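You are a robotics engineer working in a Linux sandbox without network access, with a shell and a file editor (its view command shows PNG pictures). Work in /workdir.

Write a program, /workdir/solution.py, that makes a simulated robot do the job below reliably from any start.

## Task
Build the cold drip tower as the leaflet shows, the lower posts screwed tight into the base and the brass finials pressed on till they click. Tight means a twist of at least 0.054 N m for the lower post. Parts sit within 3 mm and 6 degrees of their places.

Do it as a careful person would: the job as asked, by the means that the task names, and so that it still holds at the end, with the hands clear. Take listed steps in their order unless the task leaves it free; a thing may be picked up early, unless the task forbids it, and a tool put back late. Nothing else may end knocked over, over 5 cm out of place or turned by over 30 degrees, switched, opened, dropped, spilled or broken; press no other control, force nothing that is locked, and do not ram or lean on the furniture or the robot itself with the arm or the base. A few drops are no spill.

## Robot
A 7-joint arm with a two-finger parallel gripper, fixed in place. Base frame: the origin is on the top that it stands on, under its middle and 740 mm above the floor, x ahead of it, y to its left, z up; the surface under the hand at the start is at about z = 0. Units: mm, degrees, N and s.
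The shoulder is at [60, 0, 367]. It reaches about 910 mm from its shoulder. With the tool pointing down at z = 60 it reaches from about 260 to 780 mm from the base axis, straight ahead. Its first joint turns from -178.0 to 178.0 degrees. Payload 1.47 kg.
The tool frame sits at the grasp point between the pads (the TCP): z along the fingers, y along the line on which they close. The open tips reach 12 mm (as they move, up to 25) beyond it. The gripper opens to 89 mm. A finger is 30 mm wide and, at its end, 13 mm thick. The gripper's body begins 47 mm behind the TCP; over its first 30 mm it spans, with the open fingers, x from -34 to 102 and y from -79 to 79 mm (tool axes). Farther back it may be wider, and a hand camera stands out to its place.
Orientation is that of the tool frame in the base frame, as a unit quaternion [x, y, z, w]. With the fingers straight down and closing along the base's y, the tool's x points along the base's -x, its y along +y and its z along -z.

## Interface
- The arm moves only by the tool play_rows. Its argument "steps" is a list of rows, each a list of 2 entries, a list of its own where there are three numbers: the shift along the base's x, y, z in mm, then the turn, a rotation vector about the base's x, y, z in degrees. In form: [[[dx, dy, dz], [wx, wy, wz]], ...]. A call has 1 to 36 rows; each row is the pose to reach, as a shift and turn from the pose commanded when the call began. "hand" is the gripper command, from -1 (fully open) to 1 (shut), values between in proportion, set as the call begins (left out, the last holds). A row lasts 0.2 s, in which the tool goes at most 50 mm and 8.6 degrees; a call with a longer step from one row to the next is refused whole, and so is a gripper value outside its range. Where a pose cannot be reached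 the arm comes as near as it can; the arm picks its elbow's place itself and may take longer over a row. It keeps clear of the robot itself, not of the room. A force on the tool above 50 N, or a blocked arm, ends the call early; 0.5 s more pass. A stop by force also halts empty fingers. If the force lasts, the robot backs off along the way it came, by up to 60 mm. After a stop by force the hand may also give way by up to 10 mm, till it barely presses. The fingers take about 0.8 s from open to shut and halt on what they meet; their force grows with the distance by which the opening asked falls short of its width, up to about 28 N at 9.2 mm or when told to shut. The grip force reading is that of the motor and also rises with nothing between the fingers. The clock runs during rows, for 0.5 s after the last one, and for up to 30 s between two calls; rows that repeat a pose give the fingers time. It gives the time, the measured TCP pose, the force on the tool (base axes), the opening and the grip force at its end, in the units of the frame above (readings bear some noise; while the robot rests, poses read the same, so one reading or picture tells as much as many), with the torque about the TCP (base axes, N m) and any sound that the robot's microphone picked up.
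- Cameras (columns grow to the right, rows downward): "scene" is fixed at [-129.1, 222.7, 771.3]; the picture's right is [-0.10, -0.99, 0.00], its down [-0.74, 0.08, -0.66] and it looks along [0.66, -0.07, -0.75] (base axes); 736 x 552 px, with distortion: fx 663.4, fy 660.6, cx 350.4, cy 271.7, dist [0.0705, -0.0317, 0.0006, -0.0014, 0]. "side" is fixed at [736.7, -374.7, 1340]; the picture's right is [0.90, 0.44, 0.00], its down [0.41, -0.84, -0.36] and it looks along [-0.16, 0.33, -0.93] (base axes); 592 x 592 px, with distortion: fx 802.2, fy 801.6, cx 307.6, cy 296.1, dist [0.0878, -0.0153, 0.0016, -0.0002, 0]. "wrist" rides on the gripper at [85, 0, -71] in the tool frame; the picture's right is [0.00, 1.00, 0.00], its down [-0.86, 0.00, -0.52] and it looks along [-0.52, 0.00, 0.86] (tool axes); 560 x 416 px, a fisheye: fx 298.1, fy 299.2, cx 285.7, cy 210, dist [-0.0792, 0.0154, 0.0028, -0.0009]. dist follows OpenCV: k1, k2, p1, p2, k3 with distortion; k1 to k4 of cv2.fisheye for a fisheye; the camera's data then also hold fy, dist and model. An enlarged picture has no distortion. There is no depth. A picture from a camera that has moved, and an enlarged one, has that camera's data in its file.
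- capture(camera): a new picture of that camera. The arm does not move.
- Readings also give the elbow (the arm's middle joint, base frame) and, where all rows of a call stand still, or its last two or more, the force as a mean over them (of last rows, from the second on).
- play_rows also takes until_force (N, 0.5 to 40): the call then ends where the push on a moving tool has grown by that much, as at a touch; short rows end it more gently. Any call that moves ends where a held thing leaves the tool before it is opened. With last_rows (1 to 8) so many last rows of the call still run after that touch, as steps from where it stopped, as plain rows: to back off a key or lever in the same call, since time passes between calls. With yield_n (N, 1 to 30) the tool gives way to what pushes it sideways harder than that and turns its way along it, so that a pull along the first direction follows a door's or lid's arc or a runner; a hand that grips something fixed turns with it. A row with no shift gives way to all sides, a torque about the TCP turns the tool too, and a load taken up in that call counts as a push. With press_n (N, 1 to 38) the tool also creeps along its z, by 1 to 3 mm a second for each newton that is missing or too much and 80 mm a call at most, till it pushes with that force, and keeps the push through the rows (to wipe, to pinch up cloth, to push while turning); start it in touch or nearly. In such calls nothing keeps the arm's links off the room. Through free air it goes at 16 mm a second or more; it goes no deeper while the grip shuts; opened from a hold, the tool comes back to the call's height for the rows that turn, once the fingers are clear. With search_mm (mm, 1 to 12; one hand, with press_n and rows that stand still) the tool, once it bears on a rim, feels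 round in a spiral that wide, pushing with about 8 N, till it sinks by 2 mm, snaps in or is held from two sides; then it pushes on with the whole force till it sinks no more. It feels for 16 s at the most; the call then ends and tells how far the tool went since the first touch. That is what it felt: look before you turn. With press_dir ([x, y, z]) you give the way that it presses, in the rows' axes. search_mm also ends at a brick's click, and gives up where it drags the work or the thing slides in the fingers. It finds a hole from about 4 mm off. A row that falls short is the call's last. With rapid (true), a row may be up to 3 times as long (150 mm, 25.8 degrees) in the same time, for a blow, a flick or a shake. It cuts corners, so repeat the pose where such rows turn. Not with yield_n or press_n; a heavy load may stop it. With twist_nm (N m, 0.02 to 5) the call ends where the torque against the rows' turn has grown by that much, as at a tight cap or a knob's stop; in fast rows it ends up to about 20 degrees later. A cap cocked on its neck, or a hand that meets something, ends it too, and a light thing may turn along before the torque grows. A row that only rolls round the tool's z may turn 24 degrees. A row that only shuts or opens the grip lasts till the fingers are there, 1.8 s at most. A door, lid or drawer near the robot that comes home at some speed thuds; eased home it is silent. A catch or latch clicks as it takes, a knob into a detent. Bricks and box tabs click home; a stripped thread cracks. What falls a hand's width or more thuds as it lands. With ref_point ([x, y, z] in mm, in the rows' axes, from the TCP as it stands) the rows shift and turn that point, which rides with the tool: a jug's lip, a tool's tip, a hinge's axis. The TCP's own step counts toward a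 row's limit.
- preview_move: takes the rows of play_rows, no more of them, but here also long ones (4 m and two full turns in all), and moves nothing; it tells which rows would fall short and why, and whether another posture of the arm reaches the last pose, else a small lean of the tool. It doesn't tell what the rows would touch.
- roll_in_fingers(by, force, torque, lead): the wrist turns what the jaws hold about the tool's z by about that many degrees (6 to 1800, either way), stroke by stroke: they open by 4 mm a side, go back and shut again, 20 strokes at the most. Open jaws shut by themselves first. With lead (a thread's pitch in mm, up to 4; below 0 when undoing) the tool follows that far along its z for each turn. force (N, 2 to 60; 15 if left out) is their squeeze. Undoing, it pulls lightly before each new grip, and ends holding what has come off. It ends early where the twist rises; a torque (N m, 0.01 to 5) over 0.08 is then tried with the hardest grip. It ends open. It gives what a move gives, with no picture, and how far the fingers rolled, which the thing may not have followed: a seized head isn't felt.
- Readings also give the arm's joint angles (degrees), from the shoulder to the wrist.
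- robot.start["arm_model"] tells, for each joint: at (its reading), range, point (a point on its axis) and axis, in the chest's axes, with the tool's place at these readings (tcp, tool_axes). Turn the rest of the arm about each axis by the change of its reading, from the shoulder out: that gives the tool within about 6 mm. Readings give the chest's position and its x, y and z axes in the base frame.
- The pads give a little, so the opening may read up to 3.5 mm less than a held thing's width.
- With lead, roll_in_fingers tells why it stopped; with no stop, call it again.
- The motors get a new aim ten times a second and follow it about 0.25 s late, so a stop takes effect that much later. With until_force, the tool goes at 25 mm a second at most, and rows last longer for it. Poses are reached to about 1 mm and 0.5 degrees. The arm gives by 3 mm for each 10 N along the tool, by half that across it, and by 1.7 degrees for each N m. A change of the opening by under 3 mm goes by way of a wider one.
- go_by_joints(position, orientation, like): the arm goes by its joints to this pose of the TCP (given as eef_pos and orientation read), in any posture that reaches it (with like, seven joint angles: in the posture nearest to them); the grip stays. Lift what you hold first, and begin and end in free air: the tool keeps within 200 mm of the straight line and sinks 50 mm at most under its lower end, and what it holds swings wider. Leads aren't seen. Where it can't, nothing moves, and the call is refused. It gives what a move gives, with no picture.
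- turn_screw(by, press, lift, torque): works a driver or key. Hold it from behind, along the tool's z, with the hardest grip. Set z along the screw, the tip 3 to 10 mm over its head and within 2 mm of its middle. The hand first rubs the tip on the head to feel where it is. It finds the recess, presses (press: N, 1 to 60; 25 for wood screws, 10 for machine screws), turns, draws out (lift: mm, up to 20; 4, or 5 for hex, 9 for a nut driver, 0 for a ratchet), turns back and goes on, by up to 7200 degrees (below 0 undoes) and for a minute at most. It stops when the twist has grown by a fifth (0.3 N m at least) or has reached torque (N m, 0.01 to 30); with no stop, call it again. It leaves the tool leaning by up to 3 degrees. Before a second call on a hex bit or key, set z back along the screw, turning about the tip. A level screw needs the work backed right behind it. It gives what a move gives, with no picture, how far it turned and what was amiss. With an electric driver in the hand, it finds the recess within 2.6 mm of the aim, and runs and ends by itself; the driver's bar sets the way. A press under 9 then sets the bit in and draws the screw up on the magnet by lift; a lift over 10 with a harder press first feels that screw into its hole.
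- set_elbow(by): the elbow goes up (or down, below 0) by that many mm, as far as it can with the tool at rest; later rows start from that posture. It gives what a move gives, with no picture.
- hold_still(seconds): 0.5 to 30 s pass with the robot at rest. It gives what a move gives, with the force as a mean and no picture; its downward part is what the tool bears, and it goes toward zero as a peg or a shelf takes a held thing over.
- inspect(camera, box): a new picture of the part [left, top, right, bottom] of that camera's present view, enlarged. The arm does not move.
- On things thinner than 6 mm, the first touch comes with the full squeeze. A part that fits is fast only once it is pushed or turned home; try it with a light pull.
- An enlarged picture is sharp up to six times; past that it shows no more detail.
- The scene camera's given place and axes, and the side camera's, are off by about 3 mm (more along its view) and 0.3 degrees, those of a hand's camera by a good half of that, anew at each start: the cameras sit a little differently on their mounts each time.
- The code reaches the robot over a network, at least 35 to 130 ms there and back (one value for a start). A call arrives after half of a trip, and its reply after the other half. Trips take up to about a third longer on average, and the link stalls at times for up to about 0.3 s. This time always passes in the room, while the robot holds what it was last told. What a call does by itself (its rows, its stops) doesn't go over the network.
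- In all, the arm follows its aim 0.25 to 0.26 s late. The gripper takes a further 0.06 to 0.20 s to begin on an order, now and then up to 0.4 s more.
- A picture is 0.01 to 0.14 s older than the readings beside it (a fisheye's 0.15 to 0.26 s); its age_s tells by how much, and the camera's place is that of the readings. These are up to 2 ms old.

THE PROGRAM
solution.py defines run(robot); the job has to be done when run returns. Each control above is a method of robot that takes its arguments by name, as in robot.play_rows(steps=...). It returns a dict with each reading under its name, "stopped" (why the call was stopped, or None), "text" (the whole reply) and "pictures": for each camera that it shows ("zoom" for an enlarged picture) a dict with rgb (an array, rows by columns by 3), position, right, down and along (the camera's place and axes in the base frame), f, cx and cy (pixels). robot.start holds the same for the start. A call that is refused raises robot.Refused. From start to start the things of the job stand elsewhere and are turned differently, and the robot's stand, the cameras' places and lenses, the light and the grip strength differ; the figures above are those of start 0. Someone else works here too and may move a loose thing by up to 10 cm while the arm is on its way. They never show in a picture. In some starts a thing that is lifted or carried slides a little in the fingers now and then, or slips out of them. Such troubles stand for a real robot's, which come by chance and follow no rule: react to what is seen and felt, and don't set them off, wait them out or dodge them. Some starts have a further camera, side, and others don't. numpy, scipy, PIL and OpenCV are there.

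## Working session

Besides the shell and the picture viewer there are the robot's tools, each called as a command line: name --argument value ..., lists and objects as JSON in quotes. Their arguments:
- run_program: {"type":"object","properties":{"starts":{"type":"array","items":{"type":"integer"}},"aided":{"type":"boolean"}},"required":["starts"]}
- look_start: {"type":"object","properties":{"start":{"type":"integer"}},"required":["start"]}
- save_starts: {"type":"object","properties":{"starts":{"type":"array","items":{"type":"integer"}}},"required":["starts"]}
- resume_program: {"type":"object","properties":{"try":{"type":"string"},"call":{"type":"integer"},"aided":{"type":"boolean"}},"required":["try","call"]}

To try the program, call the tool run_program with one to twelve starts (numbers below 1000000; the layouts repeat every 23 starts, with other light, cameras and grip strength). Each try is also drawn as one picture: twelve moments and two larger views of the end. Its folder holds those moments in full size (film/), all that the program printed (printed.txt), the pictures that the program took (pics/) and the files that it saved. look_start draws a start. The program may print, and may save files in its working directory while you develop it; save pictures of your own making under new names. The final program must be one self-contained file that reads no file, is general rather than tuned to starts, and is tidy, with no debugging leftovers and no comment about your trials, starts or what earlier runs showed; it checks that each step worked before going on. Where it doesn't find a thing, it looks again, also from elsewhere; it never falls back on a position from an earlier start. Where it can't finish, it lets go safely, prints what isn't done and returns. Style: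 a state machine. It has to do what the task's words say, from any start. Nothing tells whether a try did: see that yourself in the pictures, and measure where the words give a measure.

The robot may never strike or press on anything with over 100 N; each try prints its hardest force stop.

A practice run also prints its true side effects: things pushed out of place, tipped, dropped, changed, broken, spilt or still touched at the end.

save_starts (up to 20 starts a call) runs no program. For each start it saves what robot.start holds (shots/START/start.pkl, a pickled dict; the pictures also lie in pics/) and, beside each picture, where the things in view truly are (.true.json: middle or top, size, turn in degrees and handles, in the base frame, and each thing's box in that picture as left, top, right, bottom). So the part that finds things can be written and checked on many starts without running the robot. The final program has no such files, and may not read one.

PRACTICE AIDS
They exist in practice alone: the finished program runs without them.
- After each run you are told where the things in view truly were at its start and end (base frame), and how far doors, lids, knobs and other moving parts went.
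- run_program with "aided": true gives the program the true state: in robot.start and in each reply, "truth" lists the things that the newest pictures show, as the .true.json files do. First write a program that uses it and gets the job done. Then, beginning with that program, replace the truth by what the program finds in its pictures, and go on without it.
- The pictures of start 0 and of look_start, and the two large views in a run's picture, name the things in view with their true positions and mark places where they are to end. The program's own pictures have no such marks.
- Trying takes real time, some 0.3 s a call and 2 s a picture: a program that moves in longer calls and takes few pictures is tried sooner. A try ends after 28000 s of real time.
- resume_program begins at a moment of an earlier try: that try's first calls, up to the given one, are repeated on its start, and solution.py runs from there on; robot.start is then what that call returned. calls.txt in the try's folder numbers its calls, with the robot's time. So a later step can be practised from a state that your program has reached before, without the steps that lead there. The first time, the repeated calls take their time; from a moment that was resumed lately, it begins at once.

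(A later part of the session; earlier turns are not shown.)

```bash
cd /workdir; cat src/2_vision.py
```

```text
# ------------------------------------------------------------------------------------------------
# Vision
# ------------------------------------------------------------------------------------------------


def ramp(values, low, high):
    return np.clip((values - low) / (high - low), 0, 1)


def sample(image, pixels):
    """The image's values at the pixels (rows of points), and zero outside it."""
    pixels = np.clip(pixels, -9, 9999).astype(np.float32)
    return cv2.remap(image, pixels[..., 0], pixels[..., 1], cv2.INTER_LINEAR)


def fill(image, pixels, value):
    hull = cv2.convexHull((8 * pixels + 0.5).astype(np.int32).reshape(-1, 2))
    cv2.fillConvexPoly(image, hull, value, cv2.LINE_8, 3)


def grown(mask, radius):
    return cv2.dilate(mask, cv2.getStructuringElement(cv2.MORPH_ELLIPSE, (2 * radius + 1,) * 2))


def silhouette(body, view, size=None, zoom=1, offset=0):
    """An image of the body with 1 + its material in each pixel, and 0 round it."""
    image = np.zeros(size or view.size, np.uint8)
    pixels, depths = view.project(transform(body.pose, body.shape.circles))
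    pixels, depths = pixels * zoom + offset, depths.mean(1)
    for i, material in sorted(body.shape.bands, key=lambda band: -depths[band[0]] - depths[band[0] + 1]):
        fill(image, pixels[i:i + 2], 1 + material)
    if body.shape in (WIDE, NARROW):
        fill(image, 0.4 * (pixels[0] + pixels[-2]) + 0.2 * pixels[[0, -2]].mean((0, 1)), 0)
    return image


class Lens:
    """What is learnt about a camera: how it sits on its mount, and the board's colour in it."""

    def __init__(self):
        self.mount, self.board_colour = np.eye(4), None


class View:
    """An enlarged picture, which has no distortion."""

    def __init__(self, picture, lens, tool=None, opening=None):
        self.image = cv2.GaussianBlur(picture["rgb"].astype(np.float32), (0, 0), 0.8)
        self.size = self.image.shape[:2]
        self.focal, self.middle = picture["f"], np.array([picture["cx"], picture["cy"]])
        self.lens, self.given = lens, shift(picture["position"])
        left, _, right = np.linalg.svd(np.column_stack([picture[k] for k in ("right", "down", "along")]))
        self.given[:3, :3] = left @ right
        fingers = np.zeros(self.size, np.uint8)
        for side in (1, -1) if tool is not None else ():
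            lever = [0, side * (opening / 2 + 36), fingertip(opening) - 60]
            corners = np.r_[finger_corners(opening, side), [lever + 9 * X, lever - 9 * X]]
            fill(fingers, self.project(transform(tool, corners))[0], 1)
        self.free = 1 - grown(fingers, int(self.focal / 100) + 1).astype(np.float32)

    @property
    def camera(self):
        return self.given @ self.lens.mount

    @property
    def eye(self):
        return self.camera[:3, 3]

    def project(self, points):
        """The pixels and the depths of the points."""
        camera = self.camera
        local = (points - camera[:3, 3]) @ camera[:3, :3]
        return self.focal * local[..., :2] / np.maximum(local[..., 2:], 1) + self.middle, local[..., 2]

    def at(self, image, points):
        return sample(image, self.project(points)[0])

    def pixel_size(self, point):
        return max(self.project(point)[1], 1) / self.focal

    def shows(self, body):
        """The share of the body that is in the picture and not behind the fingers."""
        return self.at(self.free, transform(body.pose, body.shape.skin[None, :, :3])).mean()

    def tints(self):
        """How much lighter, redder and yellower than the board each pixel is, as logarithms."""
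        red, green, blue = cv2.split(np.log((self.image + 3) / (self.lens.board_colour + 3)).astype("f"))
        return green, red - green, green - blue

    def paleness(self):
        """How much each pixel looks like paper or cloth, with what is printed on it."""
        _, warm, yellow = self.tints()
        pale = ramp(-warm - 0.5 * yellow, 0.03, 0.12) * self.free
        return cv2.morphologyEx(pale, cv2.MORPH_CLOSE, np.ones((int(self.focal / 24) * 2 + 1,) * 2))

    def materials(self):
        """How much each pixel looks like brass, walnut, glass, and steel or ceramic."""
        light, warm, yellow = self.tints()
        brass = ramp(yellow - 0.9 * warm, 0.15, 0.27) * ramp(warm, -0.16, -0.08) * ramp(yellow, 0.05, 0.2)
        tinted = ramp(yellow - 1.8 * warm, 0.05, 0.13)
        glass = ramp(-warm, 0.04, 0.1) * tinted * (1 - brass) * ramp(light, -1.3, -0.9)
        pale = ramp(-warm, 0.05, 0.1) * (1 - tinted) * ramp(yellow - 1.8 * warm, -0.16, -0.08)
        coarse = cv2.resize(self.image[..., 1], None, fx=120 / self.focal, fy=120 / self.focal)
        around = cv2.resize(cv2.medianBlur(coarse.astype(np.uint8), 17), self.size[::-1]) + 3.0
        reddish = 1.5 * warm - yellow - 0.15 * light + 0.4 * np.log(around / (self.image[..., 1] + 3)).clip(0)
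        walnut = ramp(reddish, 0.17, 0.27) * ramp(-light, 0.1, 0.3) * (1 - np.maximum(pale, brass + glass))
        walnut = walnut.astype("f")
        return cv2.merge([brass, walnut, glass, pale]) * self.free[..., None]


Edges = namedtuple("Edges", "points slopes offsets strengths pixel")


def find_edges(view, body, others, reach):
    """The picture's strongest edges across each visible point of the body's contour.

    offsets are in pixels; slopes tell how many pixels the contour moves as its point moves.
    """
    camera, eye, pixel = view.camera, view.eye, view.pixel_size(body.centre)
    points, directions = body.shape.contour(body.local(eye), 5 * pixel)
    points, directions = transform(body.pose, points), directions @ body.pose[:3, :3].T
    seen = view.at(view.free, points[None])[0] > 0.99
    sight = unit(body.centre - eye)
    for other in others:
        in_line = norm(np.cross(other.centre - eye, sight)) < other.shape.size + body.shape.size
        if in_line and other is not body and getattr(other.shape, "material", GLASS) != GLASS:
            seen &= ~other.shape.hides(other.local(points - 0.5 * sight), other.local(eye))
    if seen.sum() < 12:
        return None
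    points, directions = points[seen], directions[seen]
    pixels, depths = view.project(points)
    along = unit(view.project(points + 0.1 * directions)[0] - pixels)
    across = along[:, ::-1] * [1, -1]
    slopes = np.c_[view.focal * across, -np.sum(across * (pixels - view.middle), 1)] / depths[:, None]
    steps = np.arange(-int(reach / pixel) - 4, int(reach / pixel) + 5)
    lines = pixels[:, None] + steps[:, None] * across[:, None]
    profile = sum(sample(view.image, lines + aside * along[:, None]) for aside in (-1.5, 0, 1.5)) / 3
    change = norm(profile[:, 2:] - profile[:, :-2], axis=2)
    before, peak, after = change[:, :-2], change[:, 1:-1], change[:, 2:]
    contrast = np.where((peak > before) & (peak >= after), peak, 0) / (profile[:, 2:-2].mean(2) + 25)
    offsets = steps[2:-2] + np.clip(0.5 * (before - after) / np.minimum(before - 2 * peak + after, -1e-6), -1, 1)
    best = np.argsort(-contrast, 1)[:, :6]
    contrast, offsets = np.take_along_axis(contrast, best, 1), np.take_along_axis(offsets, best, 1)
    return Edges(points, slopes @ camera[:3, :3].T, offsets, contrast ** 2 / (contrast ** 2 + 0.06 ** 2), pixel)


def edge_score(body, views, others=()):
    """The share of the body's contour that lies on edges of the pictures."""
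    shares, counts = [0], [1e-9]
    for edges in filter(None, (find_edges(view, body, others, 1) for view in views)):
        slack = np.hypot(0.9, 0.3 / edges.pixel)
        shares.append(np.max(edges.strengths * np.exp(-0.5 * (edges.offsets / slack) ** 2), 1).mean())
        counts.append(len(edges.points) * edges.pixel)
    return np.average(shares, weights=counts)


def slide(body, views, others, reach, axes=None):
    """Shifts the body, by reach at most along the axes (or its own), to where most edges lie under it."""
    offsets = lattice(*[np.linspace(-r, r, 2 * int(r / (0.5 + r / 8)) + 1) for r in reach]).reshape(-1, 3)
    offsets, votes = offsets @ (body.pose if axes is None else axes)[:3, :3].T, 0
    for edges in filter(None, (find_edges(view, body, others, 0.8 * max(reach)) for view in views)):
        span = np.arange(-40, 41) * max(reach) / 40 / edges.pixel
        misses = (edges.offsets[..., None] - span) / np.hypot(0.8, 0.5 / edges.pixel)
        table = np.max(edges.strengths[..., None] * np.exp(-0.5 * misses ** 2), 1).astype("f")
        columns = (edges.slopes @ offsets.T) / span[41] + 40
        rows = np.broadcast_to(np.arange(len(table))[:, None], columns.shape)
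        votes = votes + edges.pixel * sample(table, np.stack([columns, rows], -1)).sum(0)
    body.pose = shift(offsets[np.argmax(votes - 1e-3 * norm(offsets, axis=1))]) @ body.pose


def fit(body, views, spread, others=(), reaches=(3, 1.5, 0.8), axes=None, lens=None):
    """Moves the body till its contour lies on the pictures' edges.

    spread is how far it may be off, along and about the axes (its own, if none are given).
    With a lens, that camera's place on its mount is fitted along with the body.
    """
    axes = (body.pose if axes is None else axes)[:3, :3]
    stiffness = 1 / np.r_[spread, [2, 2, 2, 0.2, 0.2, 0.2] if lens else [1e-4] * 6] ** 2
    total = np.r_[np.zeros(6), twist(np.eye(4), lens.mount) if lens else np.zeros(6)]
    for reach in reaches:
        found = []
        for view in views:
            edges = find_edges(view, body, others, 1.5 * reach)
            if edges:
                columns = [sign * np.c_[edges.slopes @ base,
                                        np.radians(np.cross(edges.points - pivot, edges.slopes)) @ base]
                           for sign, pivot, base in ((1, body.centre, axes), (-1, view.eye, view.camera[:3, :3]))]
                trust = min(1, 40 / len(edges.points)) / (0.35 ** 2 + (0.2 / edges.pixel) ** 2)
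                found.append((edges, np.hstack(columns), trust))
        change = np.zeros(12)
        for k in range(8):
            matrix, pull = np.diag(stiffness), -stiffness * total
            for edges, slopes, trust in found:
                width = max(0.7, 0.5 * 0.85 ** k * reach / edges.pixel)
                votes = edges.strengths * np.exp(-0.5 * ((edges.offsets - (slopes @ change)[:, None]) / width) ** 2)
                weights = trust / (votes.sum(1) + 0.15)
                matrix = matrix + slopes.T @ (slopes * (weights * votes.sum(1))[:, None])
                pull = pull + slopes.T @ (weights * np.sum(votes * edges.offsets, 1))
            change = np.linalg.solve(matrix, pull)
        total += change
        middle = shift(body.shape.height / 2 * Z)
        body.pose = twisted(body.pose @ middle, np.r_[axes @ change[:3], axes @ change[3:6]]) @ inv(middle)
        if lens:
            lens.mount = twisted(np.eye(4), total[6:])


def align_holes(body, views):
    """Turns a base or shelf about its axis till its three holes lie on those in the pictures."""
    eye = views[0].eye
    if body.shape is not BASE and body.local(eye)[2] < 0:
        body.pose = body.pose @ shift(body.shape.height * Z) @ turn(Y, 180)
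    poses = body.pose @ turn(Z, np.arange(-60, 60, 1.0))
    inner, outer = (transform(poses, (body.shape.holes[:3, None] + radius * circle(12)).reshape(-1, 3))
                    for radius in (2.5, 6))
    contrast = 0
    for view in views:
        steps = np.log((view.at(view.image, inner) + 10) / (view.at(view.image, outer) + 10))
        contrast = contrast + np.sum(np.minimum(norm(steps, axis=2), 0.6) * (view.at(view.free, outer) > 0.99), 1)
    body.pose = poses[np.argmax(contrast)]


def end_for_end(post):
    """The post turned round, with its shaft where it was."""
    shaft = post.shape.outline[post.shape.outline[:, 0] == post.shape.radius, 1]
    return Body(post.shape, post.pose @ shift((shaft.min() + shaft.max()) * Z) @ turn(Y, 180))


def leaning_axes(axis, lean, count):
    """Directions all round the axis, leaning from it by that angle."""
    across = np.eye(3)[np.argmin(np.abs(axis))]
    spokes = circle(count) @ frame(0 * Z, axis, across)[:3, :3].T
    return list(np.cos(np.radians(lean)) * axis + np.sin(np.radians(lean)) * spokes)


ALL_AXES = [Z, -Z] + [axis for lean in range(18, 180, 18)
                      for axis in leaning_axes(Z, lean, 2 + int(16 * np.sin(np.radians(lean))))]
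Match = namedtuple("Match", "score body")
FAIR, GOOD = 0.5, 0.68
CLOSE_SCORE = {BRASS: 0.45, WALNUT: 0.45, GLASS: 0.33, PALE: 0.45}  # least edge scores in a close view


def best_of(matches):
    return max(matches, key=lambda match: match.score, default=Match(0, None))


class Finder:
    """Looks for parts in several views at once, by the colours that no known thing accounts for."""

    def __init__(self, views, scene, known):
        self.views, self.scene, self.known = views, scene, []
        self.evidence = [view.materials() for view in views]
        self.valid = [cv2.merge([view.free] * 3 + [view.free * scene.wood_mask(view)]) for view in views]
        for body in known:
            self.account_for(body)

    def account_for(self, body):
        self.known.append(body)
        for view, evidence, valid in zip(self.views, self.evidence, self.valid):
            if view.shows(body) > 0:
                margin = 1 + int(1.5 / view.pixel_size(body.centre))
                covered = grown(silhouette(body, view), margin) > 0
                in_front = evidence[covered]
                in_front[:, body.shape.materials] = 0
                valid[covered] *= in_front

    def seeds(self, shape, region, count):
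        """The places in the region where most of the shape's materials gather in all views."""
        step = np.clip(shape.radius / 2.5, 4, 10)
        grid = lattice(*[np.arange(low, high, step) for low, high in np.transpose(region)])
        points = transform(self.scene.base.pose, grid.reshape(len(grid), -1, 3))
        votes, seen = 0, 0
        for view, evidence, valid in zip(self.views, self.evidence, self.valid):
            votes = votes + view.at((evidence * valid)[..., shape.materials].max(2), points)
            seen = seen + view.at(np.maximum(valid[..., shape.material], 0.5 * view.free), points)
        share = ramp(votes / np.maximum(seen, 1.8), 0.5, 0.9).ravel()
        points = points.reshape(-1, 3)
        lit = np.flatnonzero(share)
        share[lit] *= clearance(np.c_[points[lit], 0 * lit][:, None], self.scene.fixtures) > 1
        blur = np.array([shape.radius, shape.radius, shape.height / 2]) / step / 1.8
        share = np.max([ndimage.gaussian_filter(share.reshape(grid.shape[:3]), np.roll(blur, k), mode="constant")
                        for k in range(3 if shape in POSTS else 1)], 0).ravel()
        for _ in range(count):
            best = np.argmax(share)
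            if share[best] < 0.1:
                break
            yield points[best]
            share[norm((points - points[best]) * [1, 1, 0.4], axis=1) < 1.3 * shape.radius + 12] = 0

    def sweep(self, shape, centre, axes, reach):
        """For each axis, the body within reach of the centre whose silhouettes suit the colours best."""
< truncated lines 291-347 >
...ody = self.sweep(shape, body.centre, axes, shape.size / 5)[0].body
        body = self.sweep(shape, body.centre, [body.axis], max(4, shape.size / 8))[0].body
        views = [view for view in self.views if view.shows(body) > 0.3]
        across = max(3, shape.radius / 12)
        reach = (across, across, max(5, shape.size / 3.5))
        for _ in range(2 if views else 0):
            slide(body, views, self.known, reach)
            if len(shape.holes):
                fit(body, views, [2, 2, 2, leeway, leeway, 1], self.known, (3, 1.5))
                align_holes(body, views)
            fit(body, views, [2, 2, 2, leeway, leeway, 3], self.known, (3, 1.5, 0.8)[leeway < 1:])
            matches.append(self.judge(body))
            if shape in POSTS:
                reverse = end_for_end(body)
                slide(reverse, views, self.known, (1, 1, 8))
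                fit(reverse, views, [2, 2, 2, leeway, leeway, 3], self.known, (1.5, 0.8))
                matches.append(self.judge(reverse))
                body = best_of(matches).body
            gap = self.gap_under(body)
            if not 2 < abs(gap) < 15:
                break
            sight = np.mean([unit(view.eye - body.centre) for view in views], 0)
            body, reach = Body(shape, shift(-gap * sight / sight[2]) @ body.pose), (2, 2, 2)
        return best_of(matches)

    def sees(self, body, view):
        """Whether the body is in the view, and not behind the tower."""
        points = body.skin[::5, :3]
        hidden = [other.shape.hides(other.local(points), other.local(view.eye)) for other in self.scene.placed.values()]
        return view.shows(body) > 0.7 and np.mean(np.any(hidden, 0)) < 0.3

    def confirms(self, body):
        """Whether the body is where it was thought to be; if so, its pose is set afresh."""
        score, fresh = self.refine(body, leeway_of(body))
        if score > FAIR and norm(fresh.centre - body.centre) < 5:
            body.pose, body.views = fresh.pose, fresh.views
        return body.pose is fresh.pose

    def standing(self, shape, seed):
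        """The shape's best poses near the seed on its foot or on its head. The first is likelier."""
        matches = []
        for score, body in self.sweep(shape, seed, [Z, -Z], 0.7 * shape.size):
            if score > 0.3 and (body.axis[2] > 0 or not len(shape.holes)):
                level = self.refine(body, 0.1)
                if not level.body:
                    continue
                askew = Body(shape, level.body.pose)
                fit(askew, level.body.views, [2, 2, 2, 5, 5, 1], self.known)
                matches += [Match(level.score + 0.02 + 0.01 * body.axis[2], level.body), self.judge(askew)]
        return matches

    def lying(self, shape, seed):
        """The shape's best poses near the seed on its side."""
        matches = self.sweep(shape, seed, leaning_axes(Z, shape.resting_lean, 30), 0.7 * shape.size)
        other_way = next(m for m in matches if angle_between(m.body.axis, matches[0].body.axis) > 60)
        return [self.refine(body, 4) for score, body in (matches[0], other_way) if score > 0.35]

    def leaning(self, shape, seed):
        """The shape's best poses near the seed, whichever way it points."""
        matches, tried = [], []
        for score, body in self.sweep(shape, seed, ALL_AXES, 0.7 * shape.size):
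            if score > 0.35 and len(tried) < 4 and all(angle_between(body.axis, a) > 40 for a in tried):
                tried.append(body.axis)
                matches.append(self.refine(body, 10))
        return matches

    def find(self, shapes, region):
        """As many of the shapes as can be found in the region, which is measured from the base."""
        wanted, found = Counter(shapes), []

        def accept(body):
            wanted[body.shape] -= 1
            found.append(body)
            self.account_for(body)

        for group in ((WIDE, NARROW), (GROUNDS, WATER, CARAFE), POSTS, (LID,),
                      (SPREADER, FILTER), (VALVE,), (FINIAL,)):
            doubtful, count = [], sum(wanted[shape] for shape in group)
            for seed in self.seeds(group[0], region, count + 7) if count else ():
                here = []
                for poses in (self.standing, self.lying, self.leaning):
                    here += [match for shape in group if wanted[shape] for match in poses(shape, seed)]
                    if best_of(here).score > GOOD:
                        accept(best_of(here).body)
                        break
                else:
                    doubtful += here
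            for score, body in sorted(doubtful, key=lambda match: -match.score):
                if score > FAIR and wanted[body.shape] and self.judge(body).score > FAIR:
                    accept(body)
        return found


def leeway_of(body):
    """How far a body's axis may be off: hardly at all where it stands on a flat end."""
    return 0.1 if abs(body.axis[2]) > 0.9998 else 4


def still_there(body, view, others):
    """Whether a close view shows the body where it was seen before; if so, its pose is set afresh."""
    leeway, matches = leeway_of(body), []
    for reaches in ((1.2, 0.8), (3, 1.5, 0.8)):
        fresh = Body(body.shape, body.pose)
        fit(fresh, [view], [1.5, 1.5, 1.5, leeway, leeway, 1], others, reaches)
        matches.append(Match(edge_score(fresh, [view], others), fresh))
    score, fresh = best_of(matches)
    if score < CLOSE_SCORE[body.shape.material]:
        return False
    if body.shape in POSTS and edge_score(end_for_end(fresh), [view], others) > score + 0.03:
        return False
    body.views.append(view)
    fit(fresh, body.views, [2, 2, 2, leeway, leeway, 1], others, (1.5, 0.8))
    body.pose = fresh.pose
    return edge_score(fresh, [view], others) > 0.8 * CLOSE_SCORE[body.shape.material]


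def find_held(shape, expected, tool, view, others):
    """The part in the fingers: about as expected, or else slid and swung between the pads."""
    body = Body(shape, expected)
    sight = frame(body.centre, body.centre - view.eye, tool[:3, 1])
    slide(body, [view], others, (2.5, 2.5, 0), sight)
    fit(body, [view], [0.7, 0.7, 1.5, 0.2, 0.3, 0.2], others, (1.2, 0.8), sight)
    matches = [Match(edge_score(body, [view], others) + 0.08, body)]
    body.pose = shift(-transform(inv(sight), body.centre)[2] * sight[:3, 2]) @ body.pose
    pads = tool @ shift(12 * Z)
    for drop, swing in itertools.product((0, 4, 9, 15, 21, 27, 33, 39), (0, -8, 8, -18, 18)):
        if drop > 9 and (drop > shape.size or best_of(matches).score > CLOSE_SCORE[shape.material] + 0.15):
            break
        body = Body(shape, shift(-drop * Z) @ pads @ turn(Y, swing) @ inv(pads) @ expected)
        fit(body, [view], [3, 0.3, 3, 0.5, 6, 1.5], others, (4, 2, 0.8), tool)
        matches.append(Match(edge_score(body, [view], others), body))
    return best_of(matches)


def is_seated(body, views, others):
    """Whether the views show the body in the seat where it was left; if so, its pose is set afresh."""
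    fresh = Body(body.shape, body.pose)
    fit(fresh, views, [0.5, 0.5, 0.7, 0.4, 0.4, 0.5], others, (1.5, 0.8))
    seated = (edge_score(fresh, views, others) > CLOSE_SCORE[body.shape.material]
              and norm(fresh.centre - body.centre) < 2.2)
    if seated:
        body.pose = fresh.pose
    return seated


def measure_base(scene, close, wide):
    """The base's exact pose, or None. The camera's place on its mount is fitted along with it."""
    rough, lens = scene.base, close[0].lens
    centre = Finder(close, scene, []).sweep(BASE, rough.centre, [Z], 35)[0].body.centre
    base = Body(BASE, shift(centre - rough.centre) @ rough.pose)
    fit(base, close, [6, 6, 6, 0.1, 0.1, 1], (), (8, 4, 2))
    align_holes(base, close)
    fit(base, close + wide, [3, 3, 3, 0.1, 0.1, 2], (), (3, 2, 1.2, 0.8, 0.8), lens=lens)
    return base if edge_score(base, close) > FAIR else None


def find_board(views):
    """The base's rough pose, from the row of three dark discs on the pale board, and its score."""
    step, origin = 6, np.array([-400.0, -1000.0, 30.0])
    ground = origin + step * lattice(range(270), range(334), [0])[:, :, 0]
    total, count = 0, 1e-6
    for view in views:
        red, green, blue = cv2.split(view.at(view.image, ground) + 3)
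        wooden = ramp(red / blue, 1.15, 1.3) * (red > green) * view.at(view.free, ground)
        usual = np.sum(green * wooden) / (wooden.sum() + 1)
        total, count = total + wooden * np.log(green / (usual + 1)), count + wooden
    shade = (total / np.maximum(count, 1)).astype("f")
    places = step * lattice(range(-74, 75), range(-74, 75), [0])[:, :, 0]
    best = Match(-1, None)
    for angle in range(-180, 180, 2):
        local = (places @ turn(Z, angle)[:3, :3])[..., :2]
        board = np.all((local > BOARD[0, :2]) & (local < [BOARD[1, 0], 150]), -1)
        discs = np.min([norm(local - at, axis=-1) for at in [(0, 0)] + SHELF_OFFSETS], 0) < 73
        kernel = (board & ~discs) / np.sum(board & ~discs) - discs / discs.sum()
        scores = cv2.filter2D(shade, -1, kernel.astype("f"), borderType=cv2.BORDER_CONSTANT)
        if scores.max() > best.score:
            foot = ground.reshape(-1, 3)[np.argmax(scores)] - 18 * Z
            best = Match(scores.max(), Body(BASE, shift(foot) @ turn(Z, angle)))
    return best


def board_colour(views, base):
    points = transform(base.pose, lattice(*[np.linspace(*span, 50) for span in BOARD.T[:2]], [0])[:, :, 0])
    return np.median(np.concatenate([v.at(v.image, points)[v.at(v.free, points) > 0.99] for v in views]), 0)


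def find_leaflet(views, base):
    """The pose of the middle of the leaflet's lower edge: x along that edge, z up the sheet."""
    papers = [view.paleness() for view in views]
    best = np.array([-170.0, 290, 0])
    for reach, inset in (([130, 70, 20], 16), ([30, 14, 4], 7), ([8, 4, 1], 3)):
        trials = best + reach * lattice(*[np.linspace(-1, 1, 11)] * 3).reshape(-1, 3)
        poses = (base.pose @ shift(trials * [1, 1, 0] + (TABLE[1, 2] + 5) * Z) @ turn(Z, trials[:, 2])
                 @ turn(X, -LEAFLET_LEAN))
        score = 0
        for sign in (1, -1):
            half, low = LEAFLET_WIDTH / 2 - sign * inset, sign * inset
            border = np.r_[np.linspace([-half, 0, low], [half, 0, low], 30),
                           lattice([-half, half], [0], np.linspace(low, 150, 8)).reshape(-1, 3)]
            points = transform(poses, border)
            score = score + sign * sum(view.at(paper, points).sum(1) for view, paper in zip(views, papers))
        best = trials[np.argmax(score)]
    return poses[np.argmax(score)]


def find_cloth(views, base, leaflet):
    """Balls that fill the heap of pale cloth on the table."""
    step = 6
    ground = lattice(np.arange(BOARD[0, 0], TABLE[1, 0], step), np.arange(BOARD[0, 1], TABLE[1, 1], step),
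                     [TABLE[1, 2] + 4])[:, :, 0]
    points = transform(base.pose, ground)
    pale, seen = 0, 1e-6
    for view in views:
        pale = pale + view.at(view.paleness(), points)
        seen = seen + view.at(view.free, points)
    beside = np.abs(transform(inv(leaflet), points)[..., 0]) > LEAFLET_WIDTH / 2 + 30
    cloth = beside & (pale / seen > 0.7) & (ground[..., 1] > BOARD[1, 1])
    depth = step * ndimage.distance_transform_edt(cloth | beside & (seen < 0.5) & (ground[..., 1] > 330))
    wide = ndimage.binary_propagation(depth > 45, mask=depth > 16)
    depth, balls = depth * (wide & cloth), []
    while depth.max() > 0:
        radius, centre = depth.max(), points.reshape(-1, 3)[np.argmax(depth)]
        balls.append(Body(Block((0, 0, 0), radius), shift(centre + radius / 4 * Z)))
        depth[norm(points - centre, axis=-1) + depth < radius + 14] = 0
    return balls


class Scene:
    """What is known about the table: the fixed things, the loose parts and the tower so far."""

    def __init__(self, base, leaflet=None, cloth=()):
        at = base.pose
        self.base, self.cloth, self.loose, self.placed = base, list(cloth), [], {}
        self.doubted = []  # parts that are kept clear of until they have been looked for
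        self.shunned = []  # spots to which the robot would not take its wrist
        self.table, self.board = box(at, TABLE), box(at, BOARD)
        holders = [holder(at, *measures) for measures in HOLDERS]
        self.supports = [base, self.table, self.board, *holders, *[box(at, rail) for rail in RAILS]]
        self.fixtures = [*self.supports, box(at, WALL), box(at, WALL_SHELF), *STAND, *cloth]
        self.unseen = leaflet is None
        if self.unseen:
            self.leaflet = box(at, UNSEEN_BACK)
            self.fixtures.append(box(at, UNSEEN_FRONT))
        else:
            self.leaflet = box(leaflet, [(-LEAFLET_WIDTH / 2, 0, -5), (LEAFLET_WIDTH / 2, 60, LEAFLET_HEIGHT)])
        self.fixtures.append(self.leaflet)
        self.inlays = [base, *holders[:6], holder(at @ shift(10.5 * Z), 0, 0, 29, 0, 0.5, PALE),
                       *[holder(at @ shift(19.5 * Z), x, y, 6.3, 4.3, 0.5, BRASS) for x, y, _ in CORNERS]]

    def parts(self, *left_out):
        return [body for body in self.loose + list(self.placed.values()) if body not in left_out]

    def obstacles(self, *left_out):
        return self.fixtures + self.doubted + self.shunned + self.parts(*left_out)

    def doubt(self, body):
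        self.loose.remove(body)
        self.doubted.append(body)

    def check_tower(self, views):
        """Doubts each placed part that lies open to the views, and yet is not seen in its seat."""
        for i, body in sorted(self.placed.items(), reverse=True):
            covered = any(j > i and (STEPS[j].support == i or len(STEPS[j].shape.holes)) for j in self.placed)
            if not covered and body.shape not in (LOWER, FILTER):
                if not is_seated(Body(body.shape, body.pose), views, self.obstacles(body)):
                    self.doubted.append(self.placed.pop(i))

    def tower_height(self):
        tops = [self.base.local(body.centre)[2] + body.shape.height / 2 for body in self.placed.values()]
        return max(tops, default=0)

    def wood_mask(self, view):
        """1 where the view has bare wood behind the parts, so that pale ones stand out."""
        signs = lattice([-1, 1], [-1, 1], [-1, 1]).reshape(-1, 3)
        table, pale = np.zeros(view.size, np.uint8), np.zeros(view.size, np.uint8)
        for block in [self.table, self.leaflet, STAND[0], *self.cloth]:
            half = block.shape.half + block.shape.rounding * 0.8
            corners = transform(block.pose, signs * half)
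            lines = np.linspace(corners[:, None], corners[None], 24).reshape(-1, 3)
            pixels, depths = view.project(lines)
            if np.any(depths > 60):
                fill(table if block is self.table else pale, pixels[depths > 60], 1)
        return 1 - grown(np.maximum(1 - table, pale), 3)
```

```bash
cd /workdir; sed -n 285,352p src/2_vision.py
```

```text
                break
            yield points[best]
            share[norm((points - points[best]) * [1, 1, 0.4], axis=1) < 1.3 * shape.radius + 12] = 0

    def sweep(self, shape, centre, axes, reach):
        """For each axis, the body within reach of the centre whose silhouettes suit the colours best."""
        scale = min(shape.size / (12 if len(axes) > 20 else 20), shape.radius / 3)
        half, play = int(1.3 * shape.size / scale) + 3, int(1.5 * reach / scale) + 1
        span = np.arange(fft.next_fast_len(2 * (half + play) + 1, real=True)) - half - play
        offsets = lattice(*[np.linspace(-reach, reach, 15)] * 3).reshape(225, 15, 3)
        bodies = [posed(shape, centre, axis) for axis in axes]
        scores, count = np.zeros((len(axes), 225, 15), "f"), 1e-6
        for view, evidence, valid in zip(self.views, self.evidence, self.valid):
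            if view.shows(bodies[0]) < 0.3:
                continue
            middle, zoom = view.project(centre)[0], view.pixel_size(centre) / scale
            pixels = lattice(span, span)[..., ::-1] / zoom + middle
            patch = (0.3 + (sample(evidence, pixels) - 0.3) * sample(valid, pixels))[..., shape.materials]
            labels = np.array([silhouette(body, view, (2 * half + 1,) * 2, zoom, half - zoom * middle)
                               for body in bodies])
            rims = np.array([(grown(label, 2) > 0) & (label == 0) for label in labels])
            area = np.count_nonzero(labels, axis=(1, 2), keepdims=True).astype("f")
            layers = [(patch[..., i], (labels == 1 + m) / area) for i, m in enumerate(shape.materials)]
            layers.append((patch.max(2), rims / -rims.sum((1, 2), "f", keepdims=True)))
            spectrum = sum(fft.rfft2(layer) * fft.rfft2(kernels, layer.shape).conj() for layer, kernels in layers)
            places = (view.project(centre + offsets)[0] - middle) * zoom + play
            scores += [sample(fits, places) for fits in fft.irfft2(spectrum, patch.shape[:2])]
            count += 1
        matches = [Match(score.max() / count, posed(shape, centre + offsets.reshape(-1, 3)[score.argmax()], axis))
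                   for score, axis in zip(scores, axes)]
        return sorted(matches, key=lambda match: -match.score)

    def colour_score(self, body):
        """How much more of the body's materials there is inside its silhouettes than round them."""
        shape, sums = body.shape, np.zeros(5)
        for view, evidence, valid in zip(self.views, self.evidence, self.valid):
            if view.shows(body) > 0:
                pixel = view.pixel_size(body.centre)
                labels = silhouette(body, view)
                inside = np.nonzero(labels)
                own = (*inside, labels[inside] - 1)
                rim = grown(labels, 1 + int(3.5 / pixel)) > 0
                rim = (*np.nonzero(rim & (grown(labels, int(1 / pixel)) == 0)), shape.material)
                sums += pixel ** 2 * np.array([evidence[own] @ valid[own], valid[own].sum(), len(own[0]),
                                               evidence[rim] @ valid[rim], valid[rim].sum()])
        return sums[0] / max(sums[1], 0.5 * sums[2], 1) - sums[3] / max(sums[4], 1)

    def gap_under(self, body):
        return clearance(body.skin, self.scene.supports + self.known)

    def judge(self, body):
        """The body's score: by its colours and edges, less where it floats or sinks into something."""
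        body.views, gap = [view for view in self.views if view.shows(body) > 0.3], self.gap_under(body)
        score = 0.4 * self.colour_score(body) + 0.6 * edge_score(body, body.views, self.known)
        score += 0.08 * (body.shape.material == GLASS)
        return Match(score - 0.03 * max(0, -gap - 1.5) - 0.08 * ramp(gap, 3, 9), body)

    def refine(self, body, leeway):
        """The body set exactly, with its axis turned by about leeway at most, and its score."""
        shape, matches = body.shape, []
        for lean in (9, 5) if leeway > 5 else ():
            axes = [body.axis] + leaning_axes(body.axis, lean, 6)
            body = self.sweep(shape, body.centre, axes, shape.size / 5)[0].body
        body = self.sweep(shape, body.centre, [body.axis], max(4, shape.size / 8))[0].body
        views = [view for view in self.views if view.shows(body) > 0.3]
        across = max(3, shape.radius / 12)
        reach = (across, across, max(5, shape.size / 3.5))
        for _ in range(2 if views else 0):
```

```bash
cd /workdir; cat src/3_planning.py
```

```text
# ------------------------------------------------------------------------------------------------
# Planning
# ------------------------------------------------------------------------------------------------

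FINGER_GAP, ARM_GAP, TRAVEL_GAP = 1.2, 12, 20  # least clearances
SLACK = 0.3  # a gain in cost that is not worth searching for
YAWS = turn(Z, np.arange(0, 360, 15))

# hold is the part's pose in the tool frame; lean is the angle between the tool and the part's axis.
Grip = namedtuple("Grip", "hold width opening lean cost")
Stance = namedtuple("Stance", "cost tool posture")
Leg = namedtuple("Leg", "stance by_rows")
# The tool comes to the part from the stance hover, and last of all from the offset back.
Transfer = namedtuple("Transfer", "cost body grip hold back hover")


def first(options):
    return next(filter(None, options), None)


def cheapest(options):
    return min(options, key=lambda option: option.cost, default=None)


def shelf_grips(shape):
    """One finger, or a corner of it, goes into the middle hole and the other on the rim."""
    bore = shape.outline[0, 0]
    for dip, lean in itertools.product((7, 5.5), (0, -45, 45) if shape is WIDE else (-45, 45)):
        inner = np.sqrt(bore ** 2 - (dip if lean else 15) ** 2)
        width, corner = shape.radius - inner, -15 * np.sign(lean)
        for side in (1, -1):
            tool = (shift([0, side * (inner + width / 2), shape.height - dip]) @ turn(Y, 180 + lean)
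                    @ shift([-corner, 0, -fingertip(width)]))
            yield Grip(inv(tool), width, width + (12 if lean else 18), lean, abs(lean) / 30 + 7 - dip)


def round_grips(shape):
    """The pads lie on both sides of one of the spans, and the tool leans in the plane between them."""
    for rank, (low, high) in enumerate(shape.grips):
        line = np.linspace(low, high, 40)[:, None] * Z
        width = 2 * max(shape.outline[i:i + 2, 0].max() for i, _ in shape.bands
                        if shape.outline[i, 1] < high - 1 and shape.outline[i + 1, 1] > low)
        tip, body = fingertip(width), [Body(shape, np.eye(4))]
        for lean, height, depth, aside in itertools.product(
                range(-165, 181, 15), np.linspace(low + 2.5, high - 2.5, 3 + (high - low) // 25),
                (3, 7, 14), (0, -9, 9)):
            tool = shift(height * Z) @ turn(Y, 180 + lean) @ shift([-aside, 0, depth - tip])
            on_pad = transform(inv(tool), line) - (tip - 19) * Z
            touch = (high - low) * np.mean((np.abs(on_pad[:, 0]) < 14) & (np.abs(on_pad[:, 2]) < 18.5))
            if touch > 4.5 and clearance(carried(tool, hand_balls(width + 3)), body) > 1:
                cost = (2 * rank + (lean / 90) ** 2 + abs(aside) / 18 + 3 * max(0, 1 - touch / 24) ** 2
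                        + 2 * abs(np.sin(np.radians(lean))) / depth)
                yield Grip(inv(tool), width, width + 13, lean, cost)


@cache
def grips_for(shape):
    return sorted(shelf_grips(shape) if len(shape.holes) else round_grips(shape), key=lambda grip: grip.cost)


def posture_cost(postures):
    """Low where the elbow is up and no joint is near its end."""
    spare = np.minimum(postures - JOINT_LOW, JOINT_HIGH - postures) / [25, 25, 25, 7, 25, 25, 30]
    return np.sum((postures[..., [2, 4, 6]] / [70, 110, 200]) ** 2, -1) + 2 * np.sum((1 - spare).clip(0) ** 2, -1)


def tool_costs(tools, balls, obstacles, gap=FINGER_GAP):
    """A first rating of tool poses, by the gripper alone: infinite where it cannot be."""
    along, offset = tools[..., :3, 2], tools[..., :3, 3] - SHOULDER
    wrist = offset - HAND[2] * along
    span = np.hypot(np.sum(wrist * along, -1), norm(np.cross(wrist, along), axis=-1) + HAND[0])
    lean = angle_between(along, -Z)
    costs, possible = np.full(lean.shape, np.inf), (span < 632) & (lean < 92)
    gaps = clearance(carried(tools[possible], balls), obstacles) - gap
    costs[possible] = np.where(gaps > 0, 2 * np.exp(-np.maximum(gaps, 0) / 2.5), np.inf)
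    return costs + (lean / 60) ** 2 + 2 * ramp(span, 590, 632) ** 2


def stances_for(tool, obstacles, near, pull=1):
    """The few best postures that reach the pose with the arm clear of the obstacles."""
    postures = postures_for(tool)
    if not len(postures):
        return []
    gaps = clearance(arm_balls(postures), obstacles)
    costs = posture_cost(postures) + pull * norm(postures - near, axis=1) / 200 + 3 * (1 - gaps / NEAR) ** 2
    return [Stance(costs[i], tool, postures[i]) for i in np.argsort(costs) if gaps[i] >= ARM_GAP][:4]


def stance_after(stance, goal, obstacles):
    """The stance that the arm comes to when rows lead it straight to the goal, if it stays clear."""
    postures = follow(stance.posture, goal)
    if postures is None:
        return None
    gaps = clearance(arm_balls(postures), obstacles)
    return Stance(stance.cost, goal, postures[-1]) if gaps.min() > min(ARM_GAP, gaps[0]) - 2 else None


def way_out(stance, balls, obstacles, directions, length, gap=FINGER_GAP / 2):
    """The stance that far along the direction which keeps the balls clearest, if any keeps that gap."""
    tools = shift(unit(directions)[:, None] * np.linspace(0, length, 8)[1:, None]) @ stance.tool
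    gaps = clearance(carried(tools, balls), obstacles)
    order = np.argsort(0.5 * np.arange(len(tools)) - np.minimum(gaps, 3).sum(1))
    return first(stance_after(stance, tools[i, -1], obstacles) for i in order if gaps[i].min() > gap)


def retreat(stance, opening, obstacles, gap=FINGER_GAP / 2):
    """Two stances that take the open fingers off a part and on to where the camera sees it, or None."""
    back, balls = -stance.tool[:3, 2], hand_balls(opening)
    near = way_out(stance, balls, obstacles, [back, Z, back + Z], 30, gap)
    homeward = unit(SHOULDER - stance.tool[:3, 3])
    far = near and way_out(near, balls, obstacles, [back, back + Z, Z, Z + homeward], 70, gap)
    return far and (near, far)


def best_put(body, hold, width, places, obstacles, near, gap):
    """The best stance that sets the held body at one of the places and leaves the fingers that gap."""
    tools, found = places @ inv(hold), []
    costs = tool_costs(tools, hand_balls(width + 8), obstacles, gap)
    for i in np.argsort(costs)[:24]:
        if costs[i] == np.inf or found and costs[i] + SLACK > cheapest(found).cost:
            break
        for stance in stances_for(tools[i], obstacles, near):
            if (stance_after(stance, shift(55 * Z) @ tools[i], obstacles)
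                    and retreat(stance, width + 8, obstacles + [Body(body.shape, places[i])], gap - 0.6)):
                found.append(stance._replace(cost=stance.cost + costs[i]))
                break
    return cheapest(found)


def pick_options(body, places, obstacles):
    """Ways to grip the body that leave the gripper room at one of the places, the best first."""
    queue, order = [], itertools.count()
    for grip in grips_for(body.shape):
        while queue and queue[0][0] < 2 * grip.cost:
            yield heapq.heappop(queue)
        tools = body.pose @ YAWS @ inv(grip.hold)
        holds = inv(tools) @ body.pose if len(body.shape.holes) else grip.hold[None]
        puts = tool_costs(places @ inv(holds)[:, None], hand_balls(grip.width + 8), obstacles).min(1)
        if puts.min() < np.inf:
            costs = grip.cost + tool_costs(tools, hand_balls(grip.opening), obstacles)
            for cost, tool, hold, put in zip(costs, tools, itertools.cycle(holds), itertools.cycle(puts)):
                if cost + put < np.inf:
                    heapq.heappush(queue, (cost + put, next(order), cost, grip, tool, hold))
    yield from sorted(queue)


def plan_transfer(body, places, obstacles, posture):
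    """The best way to pick the body up and set it at one of the places, if there is one."""
    found, tried = [], Counter()
    for bound, _, cost, grip, tool, hold in pick_options(body, places, obstacles):
        if len(found) >= 16 or found and bound + 2 * SLACK > cheapest(found).cost:
            break
        attitude = tuple(np.round(tool[:3, :3].ravel(), 2))
        tried[attitude] += 1
        picks = stances_for(tool, obstacles, posture, 0.2) if tried[attitude] <= 2 else []
        way = first(retreat(pick, grip.opening, obstacles + [body]) for pick in picks)
        put = way and best_put(body, hold, grip.width, places, obstacles, way[0].posture, FINGER_GAP)
        if put:
            near, hover = way
            found.append(Transfer(cost + hover.cost + put.cost, body, grip, inv(tool) @ body.pose,
                                  near.tool[:3, 3] - tool[:3, 3], hover))
    return cheapest(found)


def plan_screwing(post, obstacles, posture):
    """A stance straight over the standing post, 60 mm short of gripping it."""
    tools = post.pose @ shift(155 * Z) @ YAWS @ turn(Y, 180)
    return cheapest([stance for tool in tools for stance in stances_for(tool, obstacles, posture)])


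def turned_places(shape, pose):
    """The places that differ from the pose only in how the part is turned about its axis."""
    return pose @ (YAWS[::8] if len(shape.holes) else YAWS)


def spare_places(body, scene, lying):
    """Places for the body on the clearest spot of the board: upright, or else on its side."""
    shape, obstacles = body.shape, scene.obstacles(body)
    spots = lattice(*[np.arange(low + shape.size, high - shape.size, 10) for low, high in BOARD.T[:2]], [0])
    spots = transform(scene.base.pose, spots.reshape(-1, 3))
    floor = [thing for thing in obstacles if thing not in (scene.table, scene.board)]
    room = sum(clearance(np.c_[spots + 15 * Z, np.full(len(spots), radius)][:, None], floor) * weight
               for radius, weight in ((shape.size - 20, 3), (shape.size + 20, 1)))
    spot = spots[np.argmax(room - np.abs(norm(spots[:, :2], axis=1) - 520) / 6)]
    bearing = np.degrees(np.arctan2(spot[1], spot[0]))
    places = []
    for lean, heading in [(shape.resting_lean, bearing + h) for h in range(90, 271, 45)] if lying else [(0, 0)]:
        rest = posed(shape, spot, transform(turn(Z, heading) @ turn(Y, lean), Z)).pose
        rest[2, 3] += spot[2] - transform(rest, shape.circles)[..., 2].min()
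        places.append(rest @ YAWS)
    return np.concatenate(places)


def plan_view(eye, target, camera, obstacles, posture, upright):
    """A few stances with the hand's camera near that eye and the target a little above its middle.

    With upright, the wrist turns as far as is needed for the fingers to point down.
    """
    tools, extras = [], []
    inward = unit([-eye[0], -eye[1], 0] if norm(eye[:2]) > 450 else [eye[0], eye[1], 0])
    for up, pull in itertools.product((0, 60, -50, 130), (0, 60, 130)):
        moved = eye + up * Z + pull * inward
        tools.append(frame(moved, target - moved) @ YAWS @ turn(X, -10) @ inv(camera))
        extras.append(np.hypot(up, pull) / 25)
    tools = np.array(tools)
    costs = tool_costs(tools, hand_balls(FULL_OPENING), obstacles, TRAVEL_GAP) + np.array(extras)[:, None]
    costs += upright * (angle_between(tools[..., :3, 2], -Z) / 15) ** 2
    tools, costs, found = tools.reshape(-1, 4, 4), costs.ravel(), []
    for i in np.argsort(costs)[:80]:
        if costs[i] == np.inf or found and costs[i] > cheapest(found).cost + 1:
            break
        found += [stance._replace(cost=stance.cost + costs[i]) for stance in stances_for(tools[i], obstacles, posture)]
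    for _ in range(3):
        best = cheapest(found)
        found = [stance for stance in found if np.abs(stance.posture - best.posture).max() > 45]
        yield best


def plain_routes(ends, obstacles, laden):
    """The straight route, and then ever higher ones that go up, across and down."""
    yield [Leg(ends[1], laden)]
    heights = [end.tool[2, 3] for end in ends]
    for level in np.arange(max(heights), 440, 35):
        raised = [stance_after(end, shift((level - height) * Z) @ end.tool, obstacles)
                  for end, height in zip(ends, heights) if level > height]
        if all(raised):
            yield [Leg(stance, laden) for stance in raised + ends[1:]]


def waypoints(ends, obstacles):
    """Stances above and beside the two ends of a route, and its middle."""
    middle = (ends[0].posture + ends[1].posture) / 2
    for end in (*ends, Stance(0, link_poses(middle)[-1], middle)):
        outward = unit(end.tool[:3, 3] * [1, 1, 0])
        inward, sideways = 0.4 * (480 - end.tool[:3, 3] @ outward) * outward, np.cross(Z, outward)
        offsets = [up * Z + aside for up in (40, 100, 170, 250, 340) for aside in (0 * Z, inward, -140 * sideways)]
        offsets += [up * Z + aside for up in (20, 120) for aside in 50 * circle(6)]
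        for offset in offsets:
            if end.tool[2, 3] + offset[2] < 480:
                yield from stances_for(shift(offset) @ end.tool, obstacles, end.posture, 10)[:1]


def plan_route(posture, goal, balls, obstacles, laden):
    """Legs from the posture to the goal, or None. A load goes by rows wherever it can."""
    def gaps_at(postures):
        tools = link_poses(postures)[-1]
        everything = np.concatenate([arm_balls(postures) + [0, 0, 0, 4], carried(tools, balls)], -2)
        return tools[..., :3, 3], clearance(everything, obstacles)

    def try_leg(start, leg):
        """The posture after the leg, and a cost for how much closer than is safe it comes to things."""
        if leg.by_rows:
            tool = link_poses(start)[-1]
            samples = [twisted(tool, share * twist(tool, leg.stance.tool)) for share in np.linspace(0.15, 0.85, 6)]
            blocked = clearance(carried(np.array(samples), balls), obstacles).min() < 0
            postures = None if blocked else follow(start, leg.stance.tool)
        else:
            postures = np.linspace(start, leg.stance.posture, 3 + int(np.abs(leg.stance.posture - start).max()))
        if postures is None or gaps_at(postures[2:-1:9])[1].min(initial=NEAR) < 0:
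            return start, np.inf
        points, gaps = gaps_at(postures)
        way = np.r_[0, np.cumsum(norm(np.diff(points, axis=0), axis=1))]
        eased_off = np.minimum(gaps[0] + 0.15 * way, gaps[-1] + 0.15 * (way[-1] - way)) - 1.5
        bow = norm(points - np.linspace(points[0], points[-1], len(points)), axis=1).max()
        sag = points[[0, -1], 2].min() - points[:, 2].min()
        if np.any(gaps < np.minimum(eased_off, 4 if leg.by_rows else 10)) or bow > 170 or sag > 35:
            return start, np.inf
        risk = np.max(np.minimum(eased_off, TRAVEL_GAP) - gaps, initial=0) / (3 if leg.by_rows else 1.5)
        return postures[-1], risk + max(0, posture_cost(postures[-1]) - posture_cost(leg.stance.posture) - 0.5)

    ends = [Stance(0, link_poses(posture)[-1], posture), goal]
    for legs in plain_routes(ends, obstacles, laden):
        at, cost = posture, 0
        for leg in legs:
            at, cost = try_leg(at, leg) if cost < SLACK else (at, cost)
        if cost < SLACK:
            return legs
    nodes = ends + [node for node in waypoints(ends, obstacles) if gaps_at(node.posture)[1] > 6]
    postures = np.array([node.posture for node in nodes])
    points, gaps = gaps_at(postures)
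    costs = norm(points[:, None] - points, axis=2) / 200 + np.abs(postures[:, None] - postures).max(2) / 120
    queue, reached, order = [(0, 0, 0, True, 0, posture, [])], set(), itertools.count(1)
    while queue:
        bound, _, cost, checked, node, at, legs = heapq.heappop(queue)
        if node in reached or cost == np.inf:
            continue
        if not checked:
            at, extra = try_leg(at, legs[-1])
            heapq.heappush(queue, (bound + extra, next(order), cost + extra, True, node, at, legs))
        elif node == 1:
            return legs
        else:
            reached.add(node)
            for i, by_rows in itertools.product(set(range(len(nodes))) - reached, (False, True)):
                so_far = (cost + costs[node, i] + 0.5 + (i > 1) * max(0, TRAVEL_GAP - gaps[i]) / 4
                          + (by_rows != laden) * (6 if laden else 1))
                heapq.heappush(queue, (so_far + 1.5 * costs[i, 1], next(order), so_far, False, i, at,
                                       legs + [Leg(nodes[i], by_rows)]))
    return None
```

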